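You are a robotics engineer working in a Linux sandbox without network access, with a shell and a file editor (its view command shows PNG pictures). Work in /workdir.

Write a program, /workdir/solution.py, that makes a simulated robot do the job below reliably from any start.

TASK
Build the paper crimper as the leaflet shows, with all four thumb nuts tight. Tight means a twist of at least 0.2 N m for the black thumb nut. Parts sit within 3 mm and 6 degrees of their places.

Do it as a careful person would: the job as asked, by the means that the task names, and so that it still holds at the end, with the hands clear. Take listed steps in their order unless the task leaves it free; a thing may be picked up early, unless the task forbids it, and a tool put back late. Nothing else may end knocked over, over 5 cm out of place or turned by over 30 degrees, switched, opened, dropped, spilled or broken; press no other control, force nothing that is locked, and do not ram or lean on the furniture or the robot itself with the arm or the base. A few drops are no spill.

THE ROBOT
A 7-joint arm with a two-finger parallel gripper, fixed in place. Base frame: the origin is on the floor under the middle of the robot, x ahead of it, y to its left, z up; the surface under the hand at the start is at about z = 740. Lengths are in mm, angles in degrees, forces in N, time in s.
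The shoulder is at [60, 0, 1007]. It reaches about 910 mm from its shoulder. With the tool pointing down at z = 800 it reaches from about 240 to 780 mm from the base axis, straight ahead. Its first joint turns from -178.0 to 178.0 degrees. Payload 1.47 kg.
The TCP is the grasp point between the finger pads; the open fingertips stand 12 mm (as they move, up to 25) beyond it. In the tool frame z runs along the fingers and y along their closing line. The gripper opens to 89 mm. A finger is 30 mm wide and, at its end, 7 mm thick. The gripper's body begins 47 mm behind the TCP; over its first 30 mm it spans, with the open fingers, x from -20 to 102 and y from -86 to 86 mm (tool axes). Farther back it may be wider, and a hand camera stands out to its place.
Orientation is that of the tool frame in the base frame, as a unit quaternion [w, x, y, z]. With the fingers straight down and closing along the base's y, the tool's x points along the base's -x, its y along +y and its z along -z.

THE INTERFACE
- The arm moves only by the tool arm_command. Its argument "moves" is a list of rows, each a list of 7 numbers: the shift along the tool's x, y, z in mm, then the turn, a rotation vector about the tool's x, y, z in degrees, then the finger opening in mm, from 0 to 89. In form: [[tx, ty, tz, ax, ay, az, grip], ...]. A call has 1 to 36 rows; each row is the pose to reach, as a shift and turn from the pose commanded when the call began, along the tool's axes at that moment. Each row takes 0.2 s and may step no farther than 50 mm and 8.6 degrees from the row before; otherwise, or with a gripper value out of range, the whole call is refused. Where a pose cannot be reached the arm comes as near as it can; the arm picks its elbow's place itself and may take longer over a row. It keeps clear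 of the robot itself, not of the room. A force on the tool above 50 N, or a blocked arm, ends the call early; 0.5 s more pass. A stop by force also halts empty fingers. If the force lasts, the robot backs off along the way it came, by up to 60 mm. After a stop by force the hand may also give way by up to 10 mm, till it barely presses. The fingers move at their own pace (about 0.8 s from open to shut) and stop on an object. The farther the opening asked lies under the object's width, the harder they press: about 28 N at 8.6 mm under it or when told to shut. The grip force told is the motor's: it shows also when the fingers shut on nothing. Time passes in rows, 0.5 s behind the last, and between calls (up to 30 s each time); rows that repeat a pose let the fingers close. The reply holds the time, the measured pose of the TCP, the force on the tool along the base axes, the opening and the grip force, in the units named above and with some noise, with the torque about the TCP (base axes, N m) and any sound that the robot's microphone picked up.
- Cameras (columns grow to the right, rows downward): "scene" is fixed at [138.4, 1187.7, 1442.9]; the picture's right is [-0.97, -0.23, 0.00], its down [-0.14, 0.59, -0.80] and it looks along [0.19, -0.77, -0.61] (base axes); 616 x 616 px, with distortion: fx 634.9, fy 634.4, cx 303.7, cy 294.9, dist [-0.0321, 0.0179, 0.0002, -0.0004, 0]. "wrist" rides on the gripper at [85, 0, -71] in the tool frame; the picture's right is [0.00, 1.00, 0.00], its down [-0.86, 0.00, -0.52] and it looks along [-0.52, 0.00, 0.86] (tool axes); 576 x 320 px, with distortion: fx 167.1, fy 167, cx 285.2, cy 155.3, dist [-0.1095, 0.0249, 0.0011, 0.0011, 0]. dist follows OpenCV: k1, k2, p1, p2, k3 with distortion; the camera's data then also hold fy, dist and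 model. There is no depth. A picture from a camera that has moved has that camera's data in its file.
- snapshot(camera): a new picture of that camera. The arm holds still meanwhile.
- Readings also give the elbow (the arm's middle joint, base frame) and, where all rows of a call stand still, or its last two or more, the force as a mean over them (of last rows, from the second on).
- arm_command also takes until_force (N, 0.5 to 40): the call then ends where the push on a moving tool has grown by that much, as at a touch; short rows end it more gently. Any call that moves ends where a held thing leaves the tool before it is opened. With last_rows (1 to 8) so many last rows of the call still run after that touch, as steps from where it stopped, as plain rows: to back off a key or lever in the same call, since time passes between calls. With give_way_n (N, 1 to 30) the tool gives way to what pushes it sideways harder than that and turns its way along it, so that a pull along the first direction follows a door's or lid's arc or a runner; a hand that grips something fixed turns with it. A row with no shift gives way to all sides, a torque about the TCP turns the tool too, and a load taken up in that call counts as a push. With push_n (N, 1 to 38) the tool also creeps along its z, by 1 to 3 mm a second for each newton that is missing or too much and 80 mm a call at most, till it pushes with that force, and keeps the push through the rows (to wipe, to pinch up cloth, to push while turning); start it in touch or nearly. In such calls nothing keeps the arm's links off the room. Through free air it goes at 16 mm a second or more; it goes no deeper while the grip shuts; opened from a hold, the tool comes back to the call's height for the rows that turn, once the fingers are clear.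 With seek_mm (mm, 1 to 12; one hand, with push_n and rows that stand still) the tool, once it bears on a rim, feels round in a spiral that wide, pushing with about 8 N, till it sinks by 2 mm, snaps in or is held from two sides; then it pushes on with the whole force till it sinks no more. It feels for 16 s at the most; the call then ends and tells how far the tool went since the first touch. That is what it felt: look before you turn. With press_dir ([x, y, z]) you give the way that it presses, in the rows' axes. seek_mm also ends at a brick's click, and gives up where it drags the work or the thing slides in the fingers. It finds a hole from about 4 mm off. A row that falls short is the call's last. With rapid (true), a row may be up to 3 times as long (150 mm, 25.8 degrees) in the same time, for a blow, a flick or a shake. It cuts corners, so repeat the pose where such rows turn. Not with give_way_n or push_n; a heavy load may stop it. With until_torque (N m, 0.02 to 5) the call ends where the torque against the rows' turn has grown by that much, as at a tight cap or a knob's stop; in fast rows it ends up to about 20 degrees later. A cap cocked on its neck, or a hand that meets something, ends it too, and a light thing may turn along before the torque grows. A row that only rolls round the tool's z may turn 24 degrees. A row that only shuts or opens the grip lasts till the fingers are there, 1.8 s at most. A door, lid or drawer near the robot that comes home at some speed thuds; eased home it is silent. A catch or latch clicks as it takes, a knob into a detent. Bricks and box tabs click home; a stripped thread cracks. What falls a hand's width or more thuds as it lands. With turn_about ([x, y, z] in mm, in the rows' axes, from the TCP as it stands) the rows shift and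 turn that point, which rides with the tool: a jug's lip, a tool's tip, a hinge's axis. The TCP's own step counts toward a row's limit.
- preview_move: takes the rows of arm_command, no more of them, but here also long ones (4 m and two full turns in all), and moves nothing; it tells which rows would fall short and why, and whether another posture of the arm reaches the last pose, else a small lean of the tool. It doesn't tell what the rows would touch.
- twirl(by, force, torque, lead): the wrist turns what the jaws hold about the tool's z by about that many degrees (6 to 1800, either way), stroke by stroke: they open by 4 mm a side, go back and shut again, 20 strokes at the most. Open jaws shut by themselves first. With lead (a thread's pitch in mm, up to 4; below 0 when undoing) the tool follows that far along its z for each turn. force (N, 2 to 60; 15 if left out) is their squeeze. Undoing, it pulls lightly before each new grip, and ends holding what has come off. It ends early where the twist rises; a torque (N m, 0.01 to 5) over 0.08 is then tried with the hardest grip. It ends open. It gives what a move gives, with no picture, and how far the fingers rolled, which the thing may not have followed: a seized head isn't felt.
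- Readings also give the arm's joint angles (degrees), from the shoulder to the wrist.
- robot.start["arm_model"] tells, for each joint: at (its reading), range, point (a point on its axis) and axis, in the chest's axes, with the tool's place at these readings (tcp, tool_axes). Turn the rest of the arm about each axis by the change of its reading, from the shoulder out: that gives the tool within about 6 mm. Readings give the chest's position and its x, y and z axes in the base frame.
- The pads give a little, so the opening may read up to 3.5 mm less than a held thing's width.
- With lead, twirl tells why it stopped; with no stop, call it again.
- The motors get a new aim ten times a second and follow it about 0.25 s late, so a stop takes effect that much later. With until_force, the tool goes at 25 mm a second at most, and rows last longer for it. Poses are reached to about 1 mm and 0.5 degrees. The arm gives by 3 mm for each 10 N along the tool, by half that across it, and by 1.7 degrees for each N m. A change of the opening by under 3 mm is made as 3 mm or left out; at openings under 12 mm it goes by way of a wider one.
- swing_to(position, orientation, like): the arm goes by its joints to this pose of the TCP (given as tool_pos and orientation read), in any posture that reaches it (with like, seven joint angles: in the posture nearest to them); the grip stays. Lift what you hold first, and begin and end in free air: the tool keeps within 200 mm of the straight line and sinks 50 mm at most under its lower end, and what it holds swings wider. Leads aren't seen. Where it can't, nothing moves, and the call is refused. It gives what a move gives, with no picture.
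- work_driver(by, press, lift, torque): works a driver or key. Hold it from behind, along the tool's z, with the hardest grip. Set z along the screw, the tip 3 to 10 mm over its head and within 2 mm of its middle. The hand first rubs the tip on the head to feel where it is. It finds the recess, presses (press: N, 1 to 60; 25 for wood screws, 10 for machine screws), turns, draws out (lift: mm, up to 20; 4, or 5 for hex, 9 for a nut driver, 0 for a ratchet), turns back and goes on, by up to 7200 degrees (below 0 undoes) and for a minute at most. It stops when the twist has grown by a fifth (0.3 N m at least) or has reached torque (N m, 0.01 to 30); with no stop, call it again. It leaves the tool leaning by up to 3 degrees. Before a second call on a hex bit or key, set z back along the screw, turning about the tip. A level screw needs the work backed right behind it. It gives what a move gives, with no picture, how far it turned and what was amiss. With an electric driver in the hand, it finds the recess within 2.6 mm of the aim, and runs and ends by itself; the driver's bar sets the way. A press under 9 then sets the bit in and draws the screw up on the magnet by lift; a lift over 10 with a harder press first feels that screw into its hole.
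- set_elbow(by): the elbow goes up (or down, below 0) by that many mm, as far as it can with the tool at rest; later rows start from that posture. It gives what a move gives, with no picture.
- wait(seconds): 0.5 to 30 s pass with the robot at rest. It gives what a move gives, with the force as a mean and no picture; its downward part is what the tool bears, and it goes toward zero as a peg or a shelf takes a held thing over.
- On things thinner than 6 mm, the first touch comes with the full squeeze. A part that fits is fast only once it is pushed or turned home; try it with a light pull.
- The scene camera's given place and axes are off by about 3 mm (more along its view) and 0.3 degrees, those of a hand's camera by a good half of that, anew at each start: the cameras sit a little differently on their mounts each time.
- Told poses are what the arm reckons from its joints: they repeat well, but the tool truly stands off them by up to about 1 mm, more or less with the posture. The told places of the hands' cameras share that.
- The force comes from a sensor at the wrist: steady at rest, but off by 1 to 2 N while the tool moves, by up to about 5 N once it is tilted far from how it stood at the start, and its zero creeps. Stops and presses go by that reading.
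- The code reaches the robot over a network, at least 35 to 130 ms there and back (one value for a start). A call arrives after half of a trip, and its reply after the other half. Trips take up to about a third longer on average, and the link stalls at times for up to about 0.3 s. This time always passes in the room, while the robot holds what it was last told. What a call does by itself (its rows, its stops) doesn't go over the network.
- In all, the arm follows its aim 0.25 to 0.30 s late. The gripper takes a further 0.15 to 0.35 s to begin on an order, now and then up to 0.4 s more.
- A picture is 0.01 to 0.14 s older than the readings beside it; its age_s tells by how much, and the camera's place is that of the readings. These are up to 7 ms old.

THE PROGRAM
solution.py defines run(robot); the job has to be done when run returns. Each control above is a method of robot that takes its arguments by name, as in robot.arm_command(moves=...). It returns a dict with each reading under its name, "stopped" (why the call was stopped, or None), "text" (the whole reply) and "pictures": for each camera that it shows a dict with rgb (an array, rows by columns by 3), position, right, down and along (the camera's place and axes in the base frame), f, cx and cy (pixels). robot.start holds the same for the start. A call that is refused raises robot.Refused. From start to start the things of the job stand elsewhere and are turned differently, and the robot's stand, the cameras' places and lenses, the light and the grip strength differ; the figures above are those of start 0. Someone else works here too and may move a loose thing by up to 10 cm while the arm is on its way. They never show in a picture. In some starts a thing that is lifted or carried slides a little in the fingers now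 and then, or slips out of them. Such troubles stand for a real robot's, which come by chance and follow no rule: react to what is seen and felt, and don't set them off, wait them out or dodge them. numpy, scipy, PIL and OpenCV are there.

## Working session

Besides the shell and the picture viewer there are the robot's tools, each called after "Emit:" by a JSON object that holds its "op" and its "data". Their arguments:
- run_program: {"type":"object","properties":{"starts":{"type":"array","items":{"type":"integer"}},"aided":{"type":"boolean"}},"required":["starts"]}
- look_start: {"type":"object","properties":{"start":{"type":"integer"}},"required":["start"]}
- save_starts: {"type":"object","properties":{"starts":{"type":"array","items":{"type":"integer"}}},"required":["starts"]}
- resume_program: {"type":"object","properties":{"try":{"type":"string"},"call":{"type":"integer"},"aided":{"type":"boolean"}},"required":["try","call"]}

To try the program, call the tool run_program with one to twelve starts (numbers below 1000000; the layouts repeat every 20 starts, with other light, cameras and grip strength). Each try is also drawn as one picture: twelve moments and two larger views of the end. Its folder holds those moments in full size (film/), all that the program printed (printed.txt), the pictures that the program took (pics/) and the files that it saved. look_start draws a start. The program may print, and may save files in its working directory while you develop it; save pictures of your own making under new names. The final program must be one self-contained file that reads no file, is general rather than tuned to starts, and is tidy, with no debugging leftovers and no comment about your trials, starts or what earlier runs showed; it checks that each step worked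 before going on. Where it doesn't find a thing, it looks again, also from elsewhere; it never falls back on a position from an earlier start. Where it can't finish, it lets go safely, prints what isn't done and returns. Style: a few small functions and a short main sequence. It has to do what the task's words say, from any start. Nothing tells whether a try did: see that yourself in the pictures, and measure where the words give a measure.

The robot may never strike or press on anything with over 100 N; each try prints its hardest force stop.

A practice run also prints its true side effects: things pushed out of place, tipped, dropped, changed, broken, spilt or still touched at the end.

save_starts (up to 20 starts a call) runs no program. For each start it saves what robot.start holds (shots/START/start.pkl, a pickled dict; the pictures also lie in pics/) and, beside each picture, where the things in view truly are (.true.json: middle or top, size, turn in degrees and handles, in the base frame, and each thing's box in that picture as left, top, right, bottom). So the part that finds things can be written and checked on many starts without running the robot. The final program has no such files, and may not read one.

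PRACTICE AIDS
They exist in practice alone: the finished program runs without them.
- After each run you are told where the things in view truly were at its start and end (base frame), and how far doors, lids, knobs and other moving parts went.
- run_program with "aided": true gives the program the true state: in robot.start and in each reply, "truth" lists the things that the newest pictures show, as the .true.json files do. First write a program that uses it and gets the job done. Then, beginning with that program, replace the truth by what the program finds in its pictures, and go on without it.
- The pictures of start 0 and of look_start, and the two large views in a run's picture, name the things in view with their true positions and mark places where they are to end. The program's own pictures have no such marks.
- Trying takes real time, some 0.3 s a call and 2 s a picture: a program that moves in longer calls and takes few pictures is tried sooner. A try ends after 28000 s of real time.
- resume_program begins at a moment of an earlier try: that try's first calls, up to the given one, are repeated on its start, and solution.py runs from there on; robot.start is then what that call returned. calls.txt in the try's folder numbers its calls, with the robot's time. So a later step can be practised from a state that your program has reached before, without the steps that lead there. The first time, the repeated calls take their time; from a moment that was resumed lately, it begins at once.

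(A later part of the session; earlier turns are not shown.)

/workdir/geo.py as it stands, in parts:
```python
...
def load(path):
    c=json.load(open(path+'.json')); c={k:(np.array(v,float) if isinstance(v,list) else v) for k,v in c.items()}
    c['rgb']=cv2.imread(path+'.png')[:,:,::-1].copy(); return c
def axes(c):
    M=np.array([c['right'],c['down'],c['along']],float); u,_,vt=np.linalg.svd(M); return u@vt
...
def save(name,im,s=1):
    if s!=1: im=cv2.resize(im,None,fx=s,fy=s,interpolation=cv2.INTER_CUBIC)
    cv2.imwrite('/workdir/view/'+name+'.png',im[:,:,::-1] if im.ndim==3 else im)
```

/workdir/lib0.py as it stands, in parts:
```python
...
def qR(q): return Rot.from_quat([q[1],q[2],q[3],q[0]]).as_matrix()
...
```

View /workdir/view/a.png

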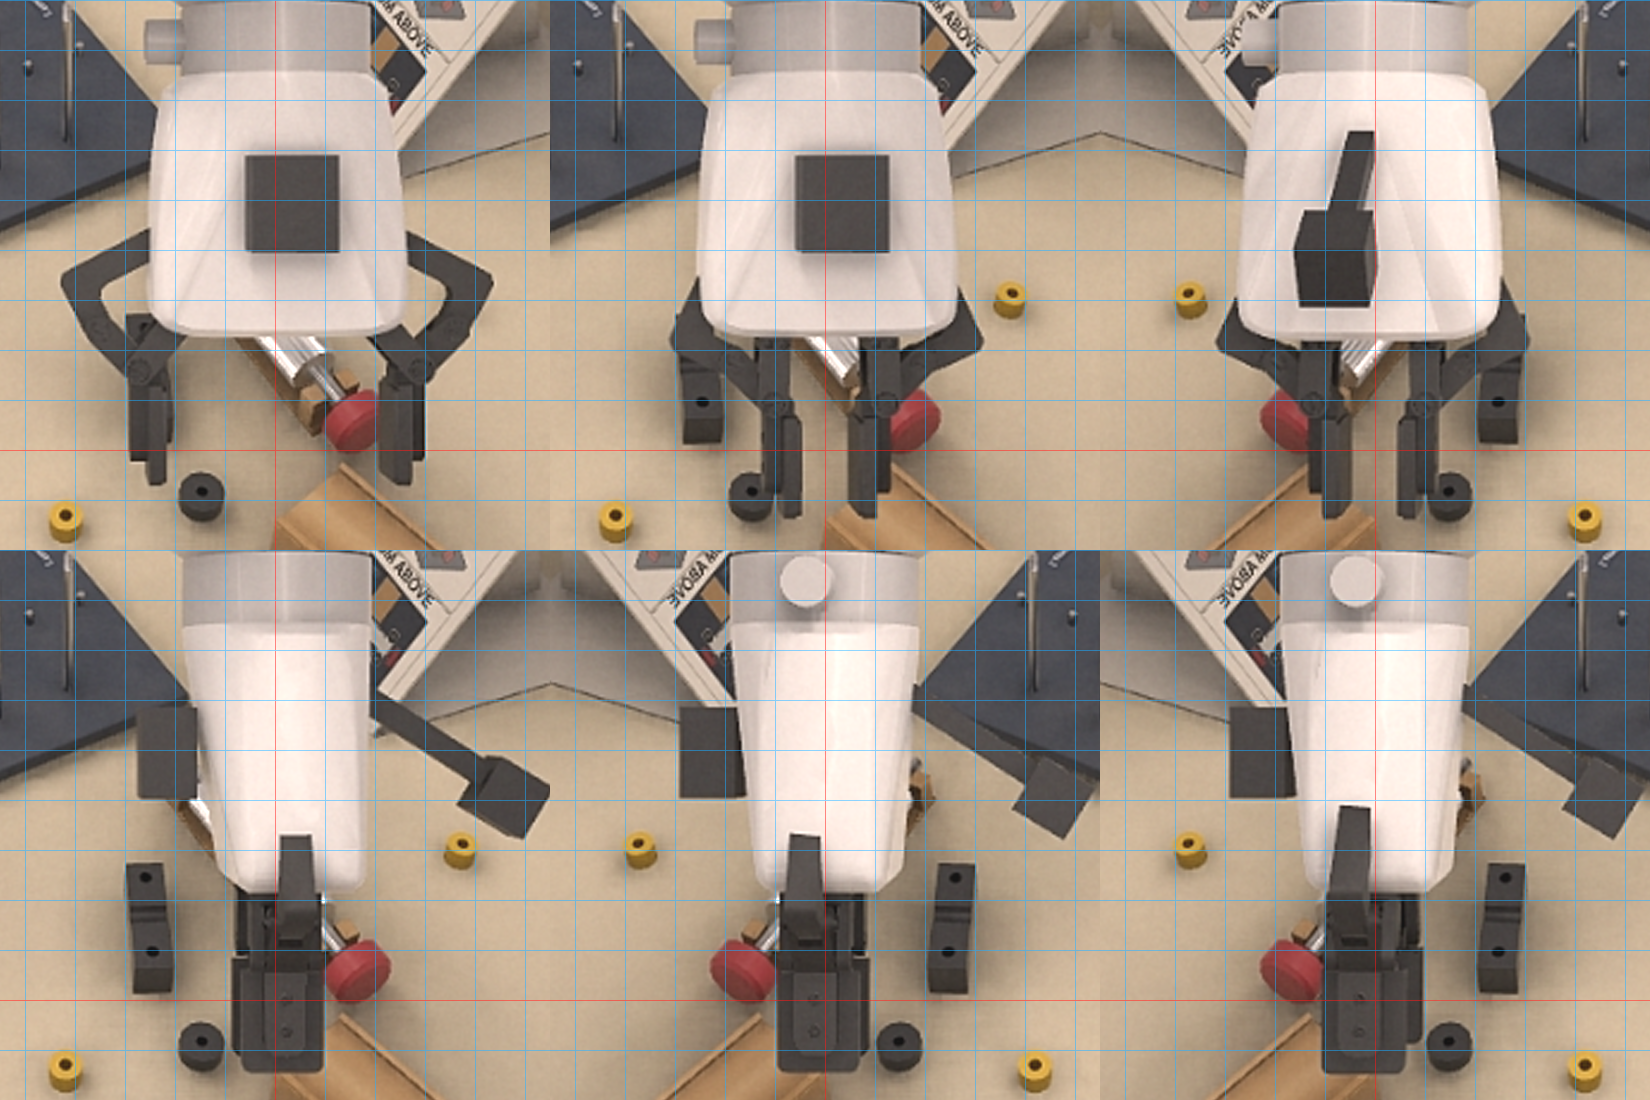

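```bash
cd /workdir
python3 -c "
from geo import *
from lib0 import *
for s in range(0,20,2):
    d=pickle.load(open(f'shots/{s}/start.pkl','rb')); c=d['pictures']['wrist']; R=qR(d['orientation'])
    print(s,(R.T@(c['position']-d['tool_pos'])).round(2),(R.T@c['along']).round(4),(R.T@c['right']).round(4),c['f'],c['fy'],c['cx'],c['cy'],c['dist'])
"
mkdir -p src; cat > src/a_geometry.py <<'E'
import itertools
from dataclasses import dataclass

import cv2
import numpy as np
from scipy.spatial.transform import Rotation


# ---------------------------------------------------------------- poses and shapes

def pose(shift=(0, 0, 0), turn=(0, 0, 0)):
    """A 4x4 pose from a shift in mm and a rotation vector in degrees."""
    T = np.eye(4)
    T[:3, :3] = Rotation.from_rotvec(np.array(turn, float), degrees=True).as_matrix()
    T[:3, 3] = shift
    return T


def flat(x, y, z, yaw=0.0):
    return pose((x, y, z), (0, 0, yaw))


def twist(T):
    """The shift and the rotation vector of a pose, as six numbers."""
    return np.r_[T[:3, 3], Rotation.from_matrix(T[:3, :3]).as_rotvec(degrees=True)]


def apply(T, points):
    return np.asarray(points, float) @ T[:3, :3].T + T[:3, 3]


def heading(v):
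    return np.degrees(np.arctan2(v[1], v[0]))


def wrap(angle, period=360.0):
    return (angle + period / 2) % period - period / 2


def unit(v):
    return v / np.maximum(np.linalg.norm(v, axis=-1, keepdims=True), 1e-9)


inv = np.linalg.inv
norm = np.linalg.norm


class Prism:
    """A convex prism over an anticlockwise outline, with points sampled on its edges and faces."""

    def __init__(self, outline, z0, z1, place=np.eye(4), smooth=False, paint=None):
        a = np.array(outline, float)
        b = np.roll(a, -1, 0)
        self.paint = paint
        out = unit(np.c_[(b - a)[:, 1], (a - b)[:, 0], np.zeros(len(a))])
        up = np.array([0, 0, 1.0])
        self.normals = np.vstack([out, up, -up]) @ place[:3, :3].T
        self.offsets = np.r_[(out[:, :2] * a).sum(1), z1, -z0] + self.normals @ place[:3, 3]
        edges, faces = [], []
        for i in range(len(a)):
            lines = [(np.r_[a[i], z1], np.r_[b[i], z1], up, False), (np.r_[a[i], z0], np.r_[b[i], z0], -up, False),
                     (np.r_[a[i], z0], np.r_[a[i], z1], out[i - 1], smooth)]
            for p, q, other, soft in lines:
                for s in spread(norm(q - p), 1.5) if norm(q - p) > 0.2 else []:
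                    edges.append(np.r_[p + s * (q - p), unit(q - p), out[i], other, soft])
            for s, t in itertools.product(spread(norm(b[i] - a[i]), 4), spread(z1 - z0, 4)):
                faces.append(np.r_[a[i] + s * (b[i] - a[i]), z0 + t * (z1 - z0), out[i]])
        low, size = a.min(0), np.ptp(a, axis=0)
        for st in itertools.product(spread(size[0], 4), spread(size[1], 4)):
            p = low + st * size
            if (((p - a) * out[:, :2]).sum(1) < 0).all():
                faces += [np.r_[p, z1, up], np.r_[p, z0, -up]]
        self.edges, self.faces = np.array(edges), np.array(faces)
        for table in (self.edges, self.faces):
            table[:, :3] = apply(place, table[:, :3])
            for k in range(3, table.shape[1] - 2, 3):
                table[:, k:k + 3] = table[:, k:k + 3] @ place[:3, :3].T

    def distance(self, points):
        return (points @ self.normals.T - self.offsets).max(-1)

    def hides(self, points, eye):
        """Whether the prism lies between each of the points and the eye."""
        outside = points @ self.normals.T - self.offsets + 0.02
        closing = (points - eye) @ self.normals.T
        cross = outside / np.where(np.abs(closing) < 1e-9, 1e-9, closing)
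        enter = np.where(closing > -1e-9, cross, 0).max(1)
        leave = np.where(closing > -1e-9, 1, cross).min(1)
        return enter < leave


def spread(length, step):
    """Evenly spread fractions of a length, about one for each step."""
    n = max(1, round(length / step))
    return (np.arange(n) + 0.5) / n


def box(x0, x1, y0, y1, z0, z1, **kw):
    return Prism([(x0, y0), (x1, y0), (x1, y1), (x0, y1)], z0, z1, **kw)


def cylinder(radius, z0, z1, x=0, y=0, **kw):
    angles = np.linspace(0, 2 * np.pi, 24 if radius < 10 else 48, endpoint=False)
    return Prism(np.c_[x + radius * np.cos(angles), y + radius * np.sin(angles)], z0, z1, smooth=True, **kw)


def hole(radius, z, x=0, y=0):
    return cylinder(radius, z + 0.06, z + 0.08, x, y)


class Shape:
    """A thing as a union of prisms."""

    def __init__(self, *prisms):
        self.prisms = prisms
        edges, faces, paints = [], [], []
        for prism in prisms:
            others = [p for p in prisms if p is not prism]
            edges.append(prism.edges[self.distance(prism.edges[:, :3], others) > 0.03])
            faces.append(prism.faces[self.distance(prism.faces[:, :3], others) > 0.1])
            paints += [prism.paint] * len(faces[-1])
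        self.edges, self.faces, self.paints = np.vstack(edges), np.vstack(faces), np.array(paints)

    def distance(self, points, prisms=None):
        prisms = self.prisms if prisms is None else prisms
        return np.min([p.distance(points) for p in prisms] + [np.full(len(points), np.inf)], axis=0)

    def hides(self, points, eye):
        return np.any([p.hides(points, eye) for p in self.prisms], axis=0)

    def outline(self, eye):
        """The edge points, with their tangents, that are seen from the eye."""
        e = self.edges
        first, second = [((eye - e[:, :3]) * e[:, k:k + 3]).sum(1) > 0 for k in (6, 9)]
        e = e[np.where(e[:, 12] > 0, first ^ second, first | second)]
        e = e[~self.hides(e[:, :3], eye)]
        return e[:, :3], e[:, 3:6]


E
cat > src/b_vision.py <<'E'
# ---------------------------------------------------------------- pictures

class View:
    """A picture with its camera's pose, and the shapes that are known to block its sight."""

    def __init__(self, picture, camera, blockers=()):
        self.rgb = picture['rgb'].astype(np.float32)
        self.camera, self.blockers = camera, list(blockers)
        self.focal = np.array([picture['f'], picture.get('fy', picture['f'])])
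        self.middle = np.array([picture['cx'], picture['cy']])
        self.dist = np.array(picture.get('dist', np.zeros(5)), float)

    @property
    def eye(self):
        return self.camera[:3, 3]

    def project(self, points):
        q = (points - self.eye) @ self.camera[:3, :3]
        depth = np.maximum(q[..., 2], 1e-3)
        x, y = np.clip(q[..., 0] / depth, -9, 9), np.clip(q[..., 1] / depth, -9, 9)
        k1, k2, p1, p2, k3 = self.dist
        r = x * x + y * y
        s = 1 + r * (k1 + r * (k2 + r * k3))
        bent = np.stack([x * s + 2 * p1 * x * y + p2 * (r + 2 * x * x), y * s + p1 * (r + 2 * y * y) + 2 * p2 * x * y], -1)
        return bent * self.focal + self.middle

    def sees(self, points, margin=4):
        uv = self.project(points)
        seen = ((uv > margin) & (uv < np.array(self.rgb.shape[1::-1]) - 1 - margin)).all(-1)
        for shape, T in self.blockers:
            back = inv(T)
            seen[seen] = ~shape.hides(apply(back, points[seen]), apply(back, self.eye))
        return seen


def sample(image, uv):
    uv = uv.astype(np.float32)
    return cv2.remap(image, uv[..., 0], uv[..., 1], cv2.INTER_CUBIC, borderMode=cv2.BORDER_REPLICATE)


def match_edges(view, shape, T, reach):
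    """Model edge points, their normals in the picture, where the picture's edge lies and how sharp it is."""
    points, tangents = shape.outline(apply(inv(T), view.eye))
    uv = view.project(apply(T, points))
    along = unit(view.project(apply(T, points + 0.1 * tangents)) - uv)
    across = along[:, ::-1] * [1, -1]
    gap = uv[:, None] - uv
    sideways, lengthways = np.abs((gap * across[:, None]).sum(-1)), np.abs((gap * along[:, None]).sum(-1))
    crowded = ((lengthways < 1.2) & (sideways > 0.35) & (sideways < 2.6)).any(1)
    keep = view.sees(apply(T, points)) & ~crowded
    points, uv, along, across = points[keep], uv[keep], along[keep], across[keep]
    if not len(points):
        return points, across, uv, np.zeros(0)
    steps = np.arange(-reach - 1, reach + 1.01, 0.25)
    line = uv[:, None] + steps[:, None] * across[:, None]
    profile = np.mean([sample(view.rgb, line + s * along[:, None]) for s in (-0.8, 0, 0.8)], axis=0)
    slope = norm(profile[:, 6:] - profile[:, :-6], axis=-1)
    level = profile.mean(-1)
    mid, steps = slope[:, 1:-1], steps[4:-4]
    peak = (mid >= slope[:, :-2]) & (mid > slope[:, 2:])
    best = (peak * np.sqrt(mid) * np.exp(-0.5 * (steps / reach) ** 2)).argmax(1)
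    rows = np.arange(len(best))
    before, top, after = (slope[rows, best + k] for k in range(3))
    offset = steps[best] + 0.25 * np.clip(0.5 * (before - after) / np.minimum(before - 2 * top + after, -1e-6), -1, 1)
    sharpness = peak[rows, best] * np.clip((top - 4) / (8 + 0.12 * level.min(1)), 0, 1)
    return points, across, uv + offset[:, None] * across, sharpness


def solve(misfit, x, sigma, scale):
    """Robust Gauss-Newton steps on misfit(x), in pixels with weights, under a prior of zero mean."""
    for _ in range(3):
        r, weight = misfit(x)
        J = np.array([(misfit(x + 0.01 * e)[0] - r) / 0.01 for e in np.eye(len(x))]).T
        w = weight / (1 + (r / scale) ** 2) ** 2 / scale ** 2 / 4
        prior = 1 / np.square(sigma)
        x = x - np.linalg.solve(J.T @ (J * w[:, None]) + np.diag(prior), J.T @ (w * r) + prior * x)
    return x


E
cat > meas.py <<'E'
import glob,sys
from geo import load,save,axes
exec(open('src/a_geometry.py').read()); exec(open('src/b_vision.py').read())
def camT(c):
    T=np.eye(4); T[:3,:3]=axes(c).T; T[:3,3]=c['position']; return T
def draw(view,shape,T,s=4,m=None,pad=12):
    pts,_=shape.outline(apply(inv(T),view.eye)); P=apply(T,pts); uv=view.project(P[view.sees(P)])
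    im=cv2.resize(view.rgb.astype(np.uint8),None,fx=s,fy=s,interpolation=cv2.INTER_CUBIC)
    for u in (uv+.5)*s-.5: cv2.circle(im,tuple((u*16).astype(int)),12,(255,0,0),-1,cv2.LINE_AA,4)
    if len(uv)==0: return im[:50,:50]
    lo=np.maximum((uv.min(0)-pad)*s,0).astype(int); hi=((uv.max(0)+pad)*s).astype(int)
    return im[lo[1]:hi[1],lo[0]:hi[0]]
def tile(ims,W=1600):
    rows=[];cur=[];w=0
    for im in ims:
        im=im[:,:W]
        if w+im.shape[1]>W: rows.append(cur);cur=[];w=0
        cur.append(im);w+=im.shape[1]
    rows.append(cur);out=[]
    for r in rows:
        H=max(i.shape[0] for i in r); o=np.zeros((H,W,3),np.uint8);x=0
        for i in r: o[:i.shape[0],x:x+i.shape[1]]=i;x+=i.shape[1]
        out.append(o)
    return np.vstack(out)
E
cat > m1.py <<'E'
from meas import *
fs=sorted(glob.glob('runs/005_start17/pics/*wrist.png'))[1:8]+sorted(glob.glob('runs/006_start17/pics/*wrist.png'))[1:5]
cs=[load(f[:-4]) for f in fs]
HAND=Shape(box(-17,17,42,60,-35,14),box(-17,17,-60,-42,-35,14),box(-25,25,-90,90,-150,-28))
MOUNT=pose((84.9,0,-70.8))@pose(turn=(0,-31.15,0))@pose(turn=(0,0,90))
views=[View(c,camT(c),[(HAND,camT(c)@inv(MOUNT))]) for c in cs]
if __name__=='__main__':
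    S=Shape(box(-95,95,-110,110,0,10),*[cylinder(3,10,129,x,y) for x in(-26,26) for y in(-68,68)],*[cylinder(3,10,18,x,0) for x in(-75,-35,35,75)])
    T=flat(430,250,740)
    save('a',tile([draw(views[i],S,T,4) for i in (2,4)]))
E
python3 m1.py
```

```text
0 [ 84.9  -0.1 -70.8] [-5.173e-01 -5.000e-04  8.557e-01] [-1.e-04  1.e+00  5.e-04] 167.1 167.0 285.2 155.3 [-0.1095  0.0249  0.0011  0.0011  0.    ]
2 [ 85.4   -0.33 -70.4 ] [-5.164e-01 -4.000e-04  8.564e-01] [7.e-04 1.e+00 9.e-04] 167.1 167.0 285.2 155.3 [-0.1095  0.0249  0.0011  0.0011  0.    ]
4 [ 84.8   0.2 -70.4] [-5.174e-01  5.000e-04  8.557e-01] [ 0.e+00  1.e+00 -6.e-04] 167.1 167.0 285.2 155.3 [-0.1095  0.0249  0.0011  0.0011  0.    ]
6 [ 8.51e+01  3.00e-02 -7.04e+01] [-5.176e-01  5.000e-04  8.556e-01] [ 4.e-04  1.e+00 -5.e-04] 167.1 167.0 285.2 155.3 [-0.1095  0.0249  0.0011  0.0011  0.    ]
8 [ 85.16   0.54 -70.87] [-0.5164 -0.0014  0.8563] [-1.5e-03  1.0e+00  7.0e-04] 167.1 167.0 285.2 155.3 [-0.1095  0.0249  0.0011  0.0011  0.    ]
10 [ 85.3   -0.17 -70.5 ] [-0.5173  0.0009  0.8558] [0.0018 1.     0.    ] 167.1 167.0 285.2 155.3 [-0.1095  0.0249  0.0011  0.0011  0.    ]
12 [ 85.4   0.1 -70.6] [-0.5172 -0.0016  0.8559] [-6.0e-04  1.0e+00  1.5e-03] 167.1 167.0 285.2 155.3 [-0.1095  0.0249  0.0011  0.0011  0.    ]
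14 [ 85.1   0.  -70.5] [-0.5173 -0.0022  0.8559] [-0.001   1.      0.0021] 167.1 167.0 285.2 155.3 [-0.1095  0.0249  0.0011  0.0011  0.    ]
16 [ 85.24  -0.15 -70.53] [-5.187e-01 -4.000e-04  8.549e-01] [6.e-04 1.e+00 7.e-04] 167.1 167.0 285.2 155.3 [-0.1095  0.0249  0.0011  0.0011  0.    ]
18 [ 84.8  -0.3 -70.4] [-5.177e-01  3.000e-04  8.556e-01] [ 3.e-04  1.e+00 -1.e-04] 167.1 167.0 285.2 155.3 [-0.1095  0.0249  0.0011  0.0011  0.    ]
```

View /workdir/view/a.png

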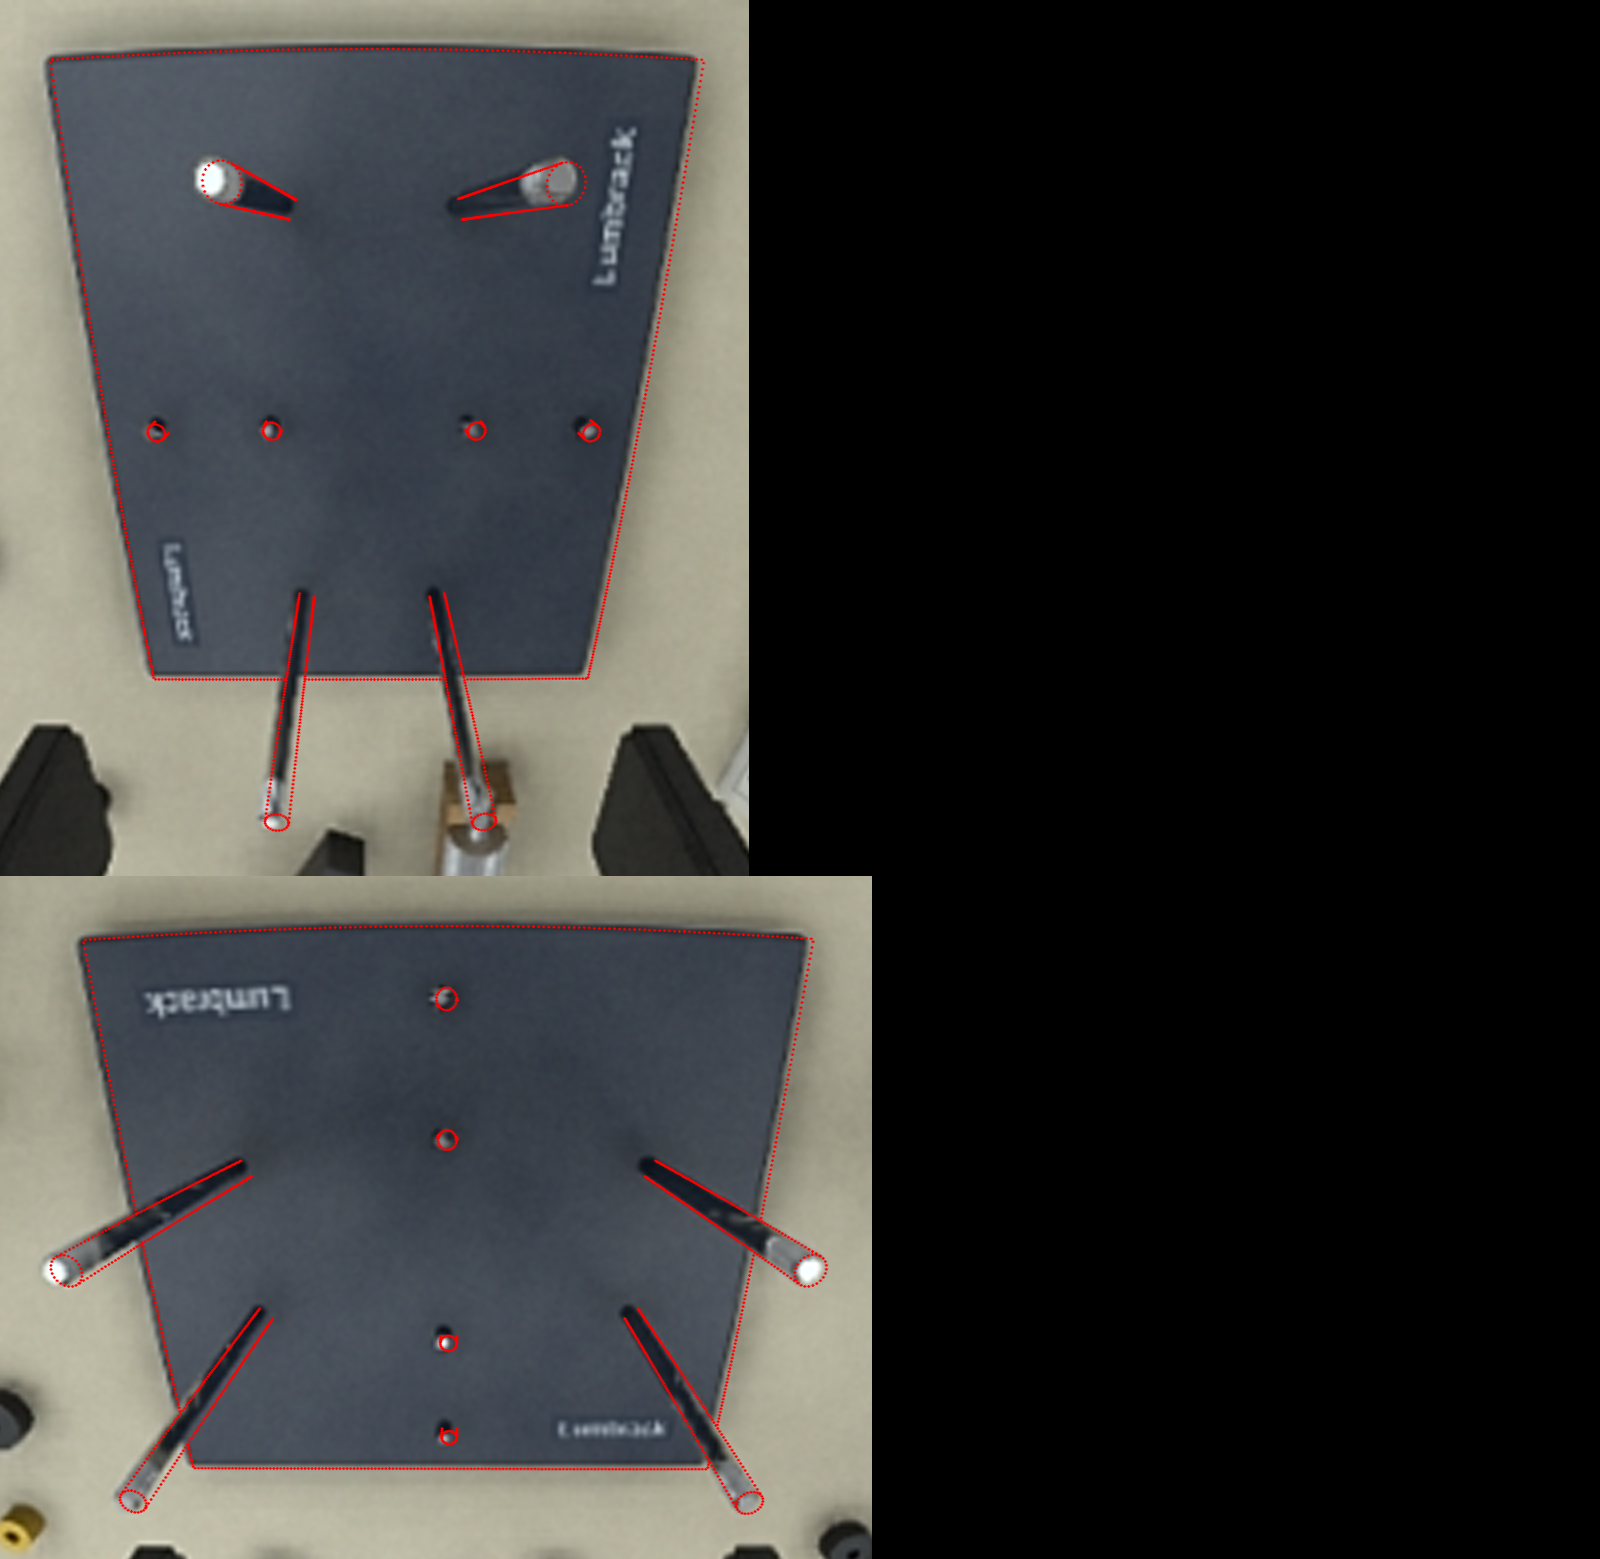

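```bash
cd /workdir; cat > m2.py <<'E'
from m1 import *
cam0=[v.camera.copy() for v in views]
def BASE(r=3,top=129): return Shape(box(-95,95,-110,110,0,10),*[cylinder(r,10,top,x,y) for x in(-26,26) for y in(-68,68)])
S=BASE()
T0=flat(430,250,740)
def deform(p,x):
    p=p.copy(); plate=p[:,2]<10.01
    p[plate,0]*=1+x[10]/95; p[plate,1]*=1+x[11]/110
    c=np.sign(p[~plate,:2])*[26,68]
    p[~plate,:2]=c+np.sign(c)*x[12:14]+(p[~plate,:2]-c)*(1+x[14]/3)
    return p
for mode in ['plate','all']:
  x=np.zeros(15)
  for reach in (4,3,2,1.5,1.5):
    T=T0@pose(x[:3],(0,0,x[3]))
    for v,c in zip(views,cam0): v.camera=c@pose(x[4:7],x[7:10])
    M=[match_edges(v,S,T,reach) for v in views]
    def misfit(x):
        T=T0@pose(x[:3],(0,0,x[3])); R=[];W=[]
        for v,c,(p,n,t,w) in zip(views,cam0,M):
            v.camera=c@pose(x[4:7],x[7:10])
            R.append(((v.project(apply(T,deform(p,x)))-t)*n).sum(1)); W.append(w*((p[:,2]<10.01) if mode=='plate' else (p[:,2]<125)))
        return np.concatenate(R),np.concatenate(W)
    x=solve(misfit,x,[10,10,10,5,2,2,2,.5,.5,.5,1,1,1,1,1],reach/3)
  r,w=misfit(x); print(mode,x.round(2),np.sqrt(np.average(np.minimum(r*r,.25),weights=w)))
  k=0
  for v,(p,n,t,w_) in zip(views,M):
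    rr=r[k:k+len(p)];ww=w[k:k+len(p)];k+=len(p)
    print([round(float(np.median((rr*np.sign(((v.project(apply(T,p))-v.project(T[:3,3]))*n).sum(1)))[m])),2) if m.any() else None for m in [(p[:,0]>94.9)&(ww>.5),(p[:,0]<-94.9)&(ww>.5),(p[:,1]>109.9)&(ww>.5),(p[:,1]<-109.9)&(ww>.5)]],end=' ')
  print()
np.save('cal17.npy',x)
ims=[]
for i in (1,2,4,8):
  for sx,sy in ((1,1),(-1,-1),(1,-1)):
    ims.append(draw(views[i],Shape(cylinder(3,115,129,26*sx,68*sy)),T,10,pad=6))
for i in (2,7,4):
  for px in (-75,-35,35,75): ims.append(draw(views[i],Shape(cylinder(3,10,18,px,0)),T,10,pad=4))
save('a',tile(ims))
E
time python3 m2.py
```

```text
plate [ 0.07 -0.09  0.87  0.14  0.87 -0.07 -1.03 -0.34  0.24  0.01  0.09  0.3
  0.    0.    0.  ] 0.1714718000302423
[-0.23, -0.05, 0.09, -0.12] [0.01, -0.02, -0.18, 0.2] [0.06, -0.01, -0.13, 0.31] [0.07, -0.04, 0.29, -0.07] [0.08, 0.14, -0.1, -0.07] [0.12, -0.02, -0.09, -0.02] [-0.11, -0.11, -0.25, 0.04] [-0.02, -0.11, None, 0.13] [0.02, 0.11, None, -0.08] [0.09, -0.06, 0.21, -0.1] [-0.31, 0.27, 0.0, -0.02] 
all [ 0.04 -0.15  1.13  0.2   0.93  0.09 -0.81 -0.31  0.25 -0.05 -0.07  0.12
  0.08  0.22 -0.19] 0.24735633343190958
[-0.24, -0.01, 0.05, -0.07] [-0.0, 0.02, -0.23, 0.24] [0.03, 0.01, -0.19, 0.35] [0.04, -0.02, 0.26, -0.03] [0.07, 0.15, -0.13, -0.05] [0.12, -0.02, -0.11, 0.03] [-0.11, -0.1, -0.24, 0.1] [0.04, -0.14, None, 0.14] [0.1, 0.01, None, -0.15] [0.04, -0.05, 0.12, -0.07] [-0.36, 0.28, -0.03, 0.0] 
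real	0m23.228s
user	0m18.701s
sys	0m3.466s
```

View /workdir/view/a.png

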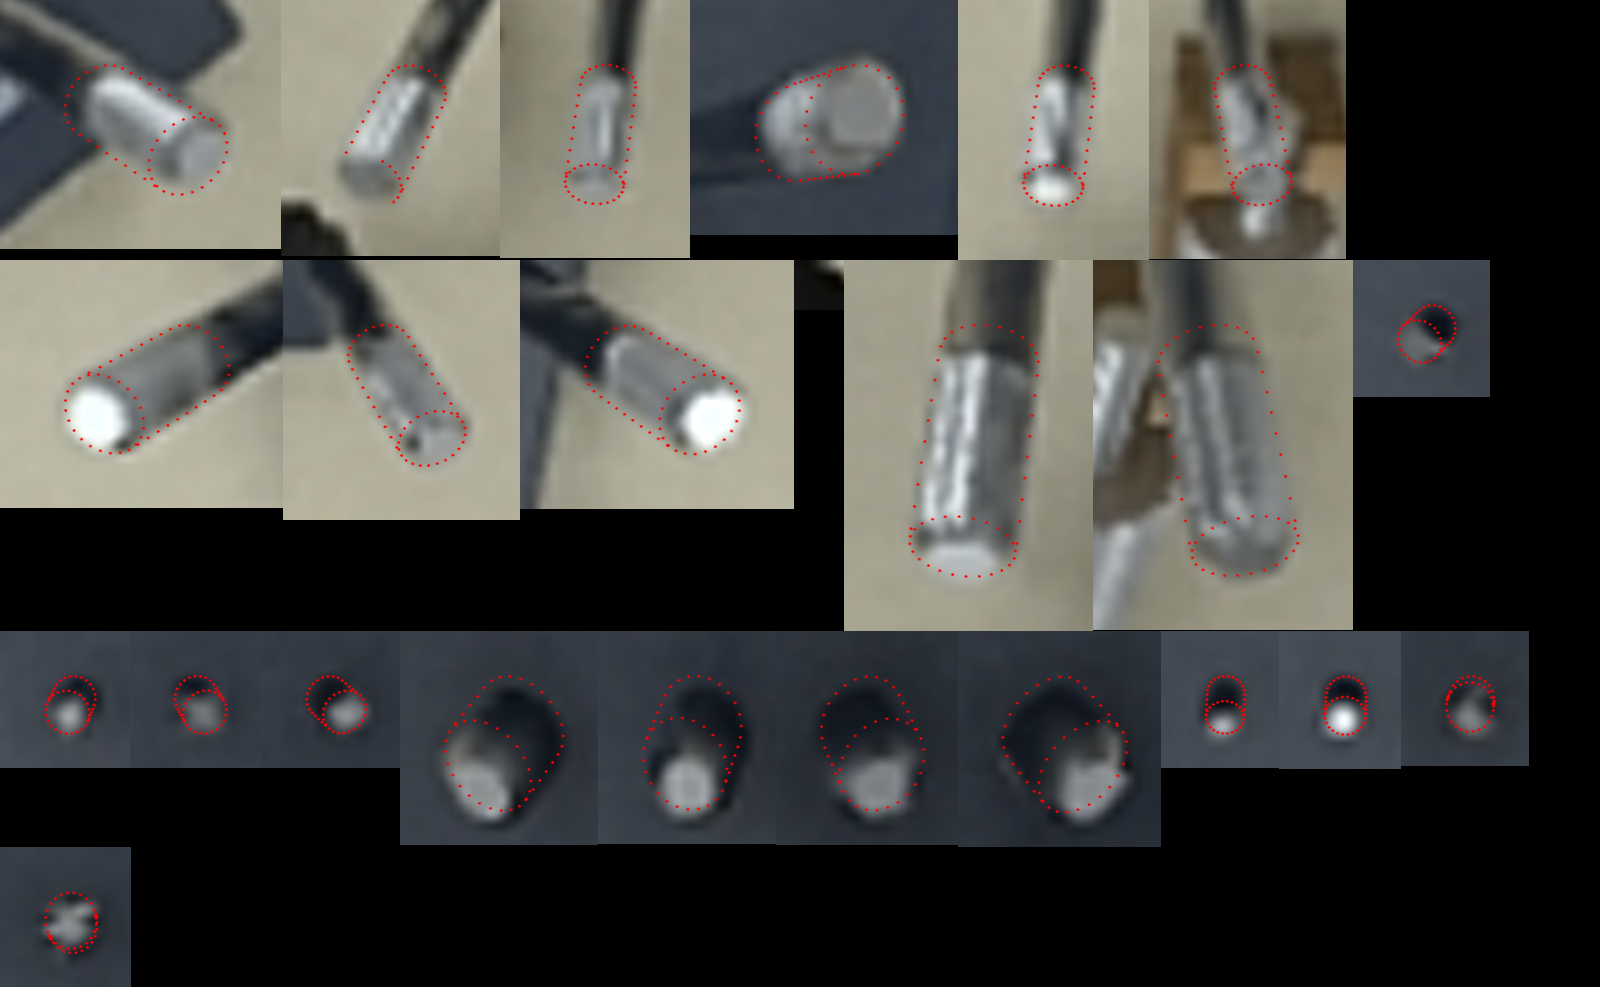

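```bash
cd /workdir; cat >> src/b_vision.py <<'E'
def refine(views, shape, T, sigma, reaches=(3, 2, 1.5)):
    """The pose near T that best fits the edges, and the share of edges that then agree."""
    x = np.zeros(6)
    for reach in reaches:
        matches = [match_edges(view, shape, T @ pose(x[:3], x[3:]), reach) for view in views]

        def misfit(x):
            moved = T @ pose(x[:3], x[3:])
            return (np.concatenate([((view.project(apply(moved, p)) - uv) * n).sum(1)
                                    for view, (p, n, uv, _) in zip(views, matches)]),
                    np.concatenate([m[3] for m in matches]))
        x = solve(misfit, x, sigma, reach / 3)
    r, weight = misfit(x)
    return T @ pose(x[:3], x[3:]), (weight * (np.abs(r) < 0.6)).sum() / max(len(r), 10)


E
cat > m3.py <<'E'
from m1 import *
x=np.load('cal17.npy')
fs=sorted(glob.glob('runs/005_start17/pics/*wrist.png'))[8:]
cs=[load(f[:-4]) for f in fs]
V=[View(c,camT(c)@pose(x[4:7],x[7:10]),[(HAND,camT(c)@inv(MOUNT))]) for c in cs]
def block(h,notch):
    parts=[box(-37,-6,-11,11,0,h),box(6,37,-11,11,0,h),box(-6,6,-11,11,0,h-5)] if notch else [box(-37,37,-11,11,0,h)]
    return Shape(*parts,hole(3.5,h,26),hole(3.5,h,-26))
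AL=pose(turn=(-90,0,0))
L=[(0,block(26,1),(404,-7,153+90)),(1,block(31,1),(348,-153,38+90)),(2,block(28,0),(242,-122,31+90)),(3,Shape(cylinder(9,0,14),hole(3.5,14)),(318,-63,0)),
(4,Shape(box(-35,35,-22,22,0,42),box(-35,35,22,26,0,45),box(-35,35,-26,-22,0,45)),(435,-162,13+90)),
(7,Shape(cylinder(12.3,0,15),hole(3,15)),(357,441,0)),
(6,Shape(box(-37,37,57,79,0,9),box(-37,37,-79,-57,0,9),box(-15,15,-57,57,0,9),*[hole(3.5,9,a,b) for a in(-26,26) for b in(-68,68)]),(235,266,0)),
]
ims=[]
for i,S,(px,py,yaw) in L:
    T,q=refine([V[i]],S,flat(px,py,740.5,yaw),[5,5,.01,.01,.01,5]); print(T[:3,3].round(2),heading(T[:3,0]).round(2),q)
    ims.append(draw(V[i],S,T,6 if i!=6 else 5,pad=5))
S=Shape(cylinder(15,-55,55,place=AL),cylinder(5,-83,83,place=AL),cylinder(19,-105,-89,place=AL))
T,q=refine([V[5]],S,flat(484,0,765.5),[5,5,.01,.01,.01,5]); print(T[:3,3].round(2),heading(T[:3,0]).round(2),q)
ims.append(draw(V[5],S,T,6,pad=10))
save('a',tile(ims))
E
time python3 m3.py
```

```text
[404.51  -6.14 740.5 ] -116.59 0.8339921
[ 348.21 -153.72  740.5 ] 127.83 0.8192819
[ 242.4  -122.92  740.5 ] 121.19 0.87711865
[318.81 -63.92 740.5 ] -0.33 0.9809524
[ 434.66 -163.11  740.5 ] 102.89 0.65131146
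[358.41 440.48 740.5 ] 0.07 0.7531701
[235.7  266.36 740.5 ] 0.01 0.40260682
[4.8502e+02 2.0000e-02 7.6550e+02] 0.09 0.5739295
real	0m3.004s
user	0m2.031s
sys	0m0.420s
```

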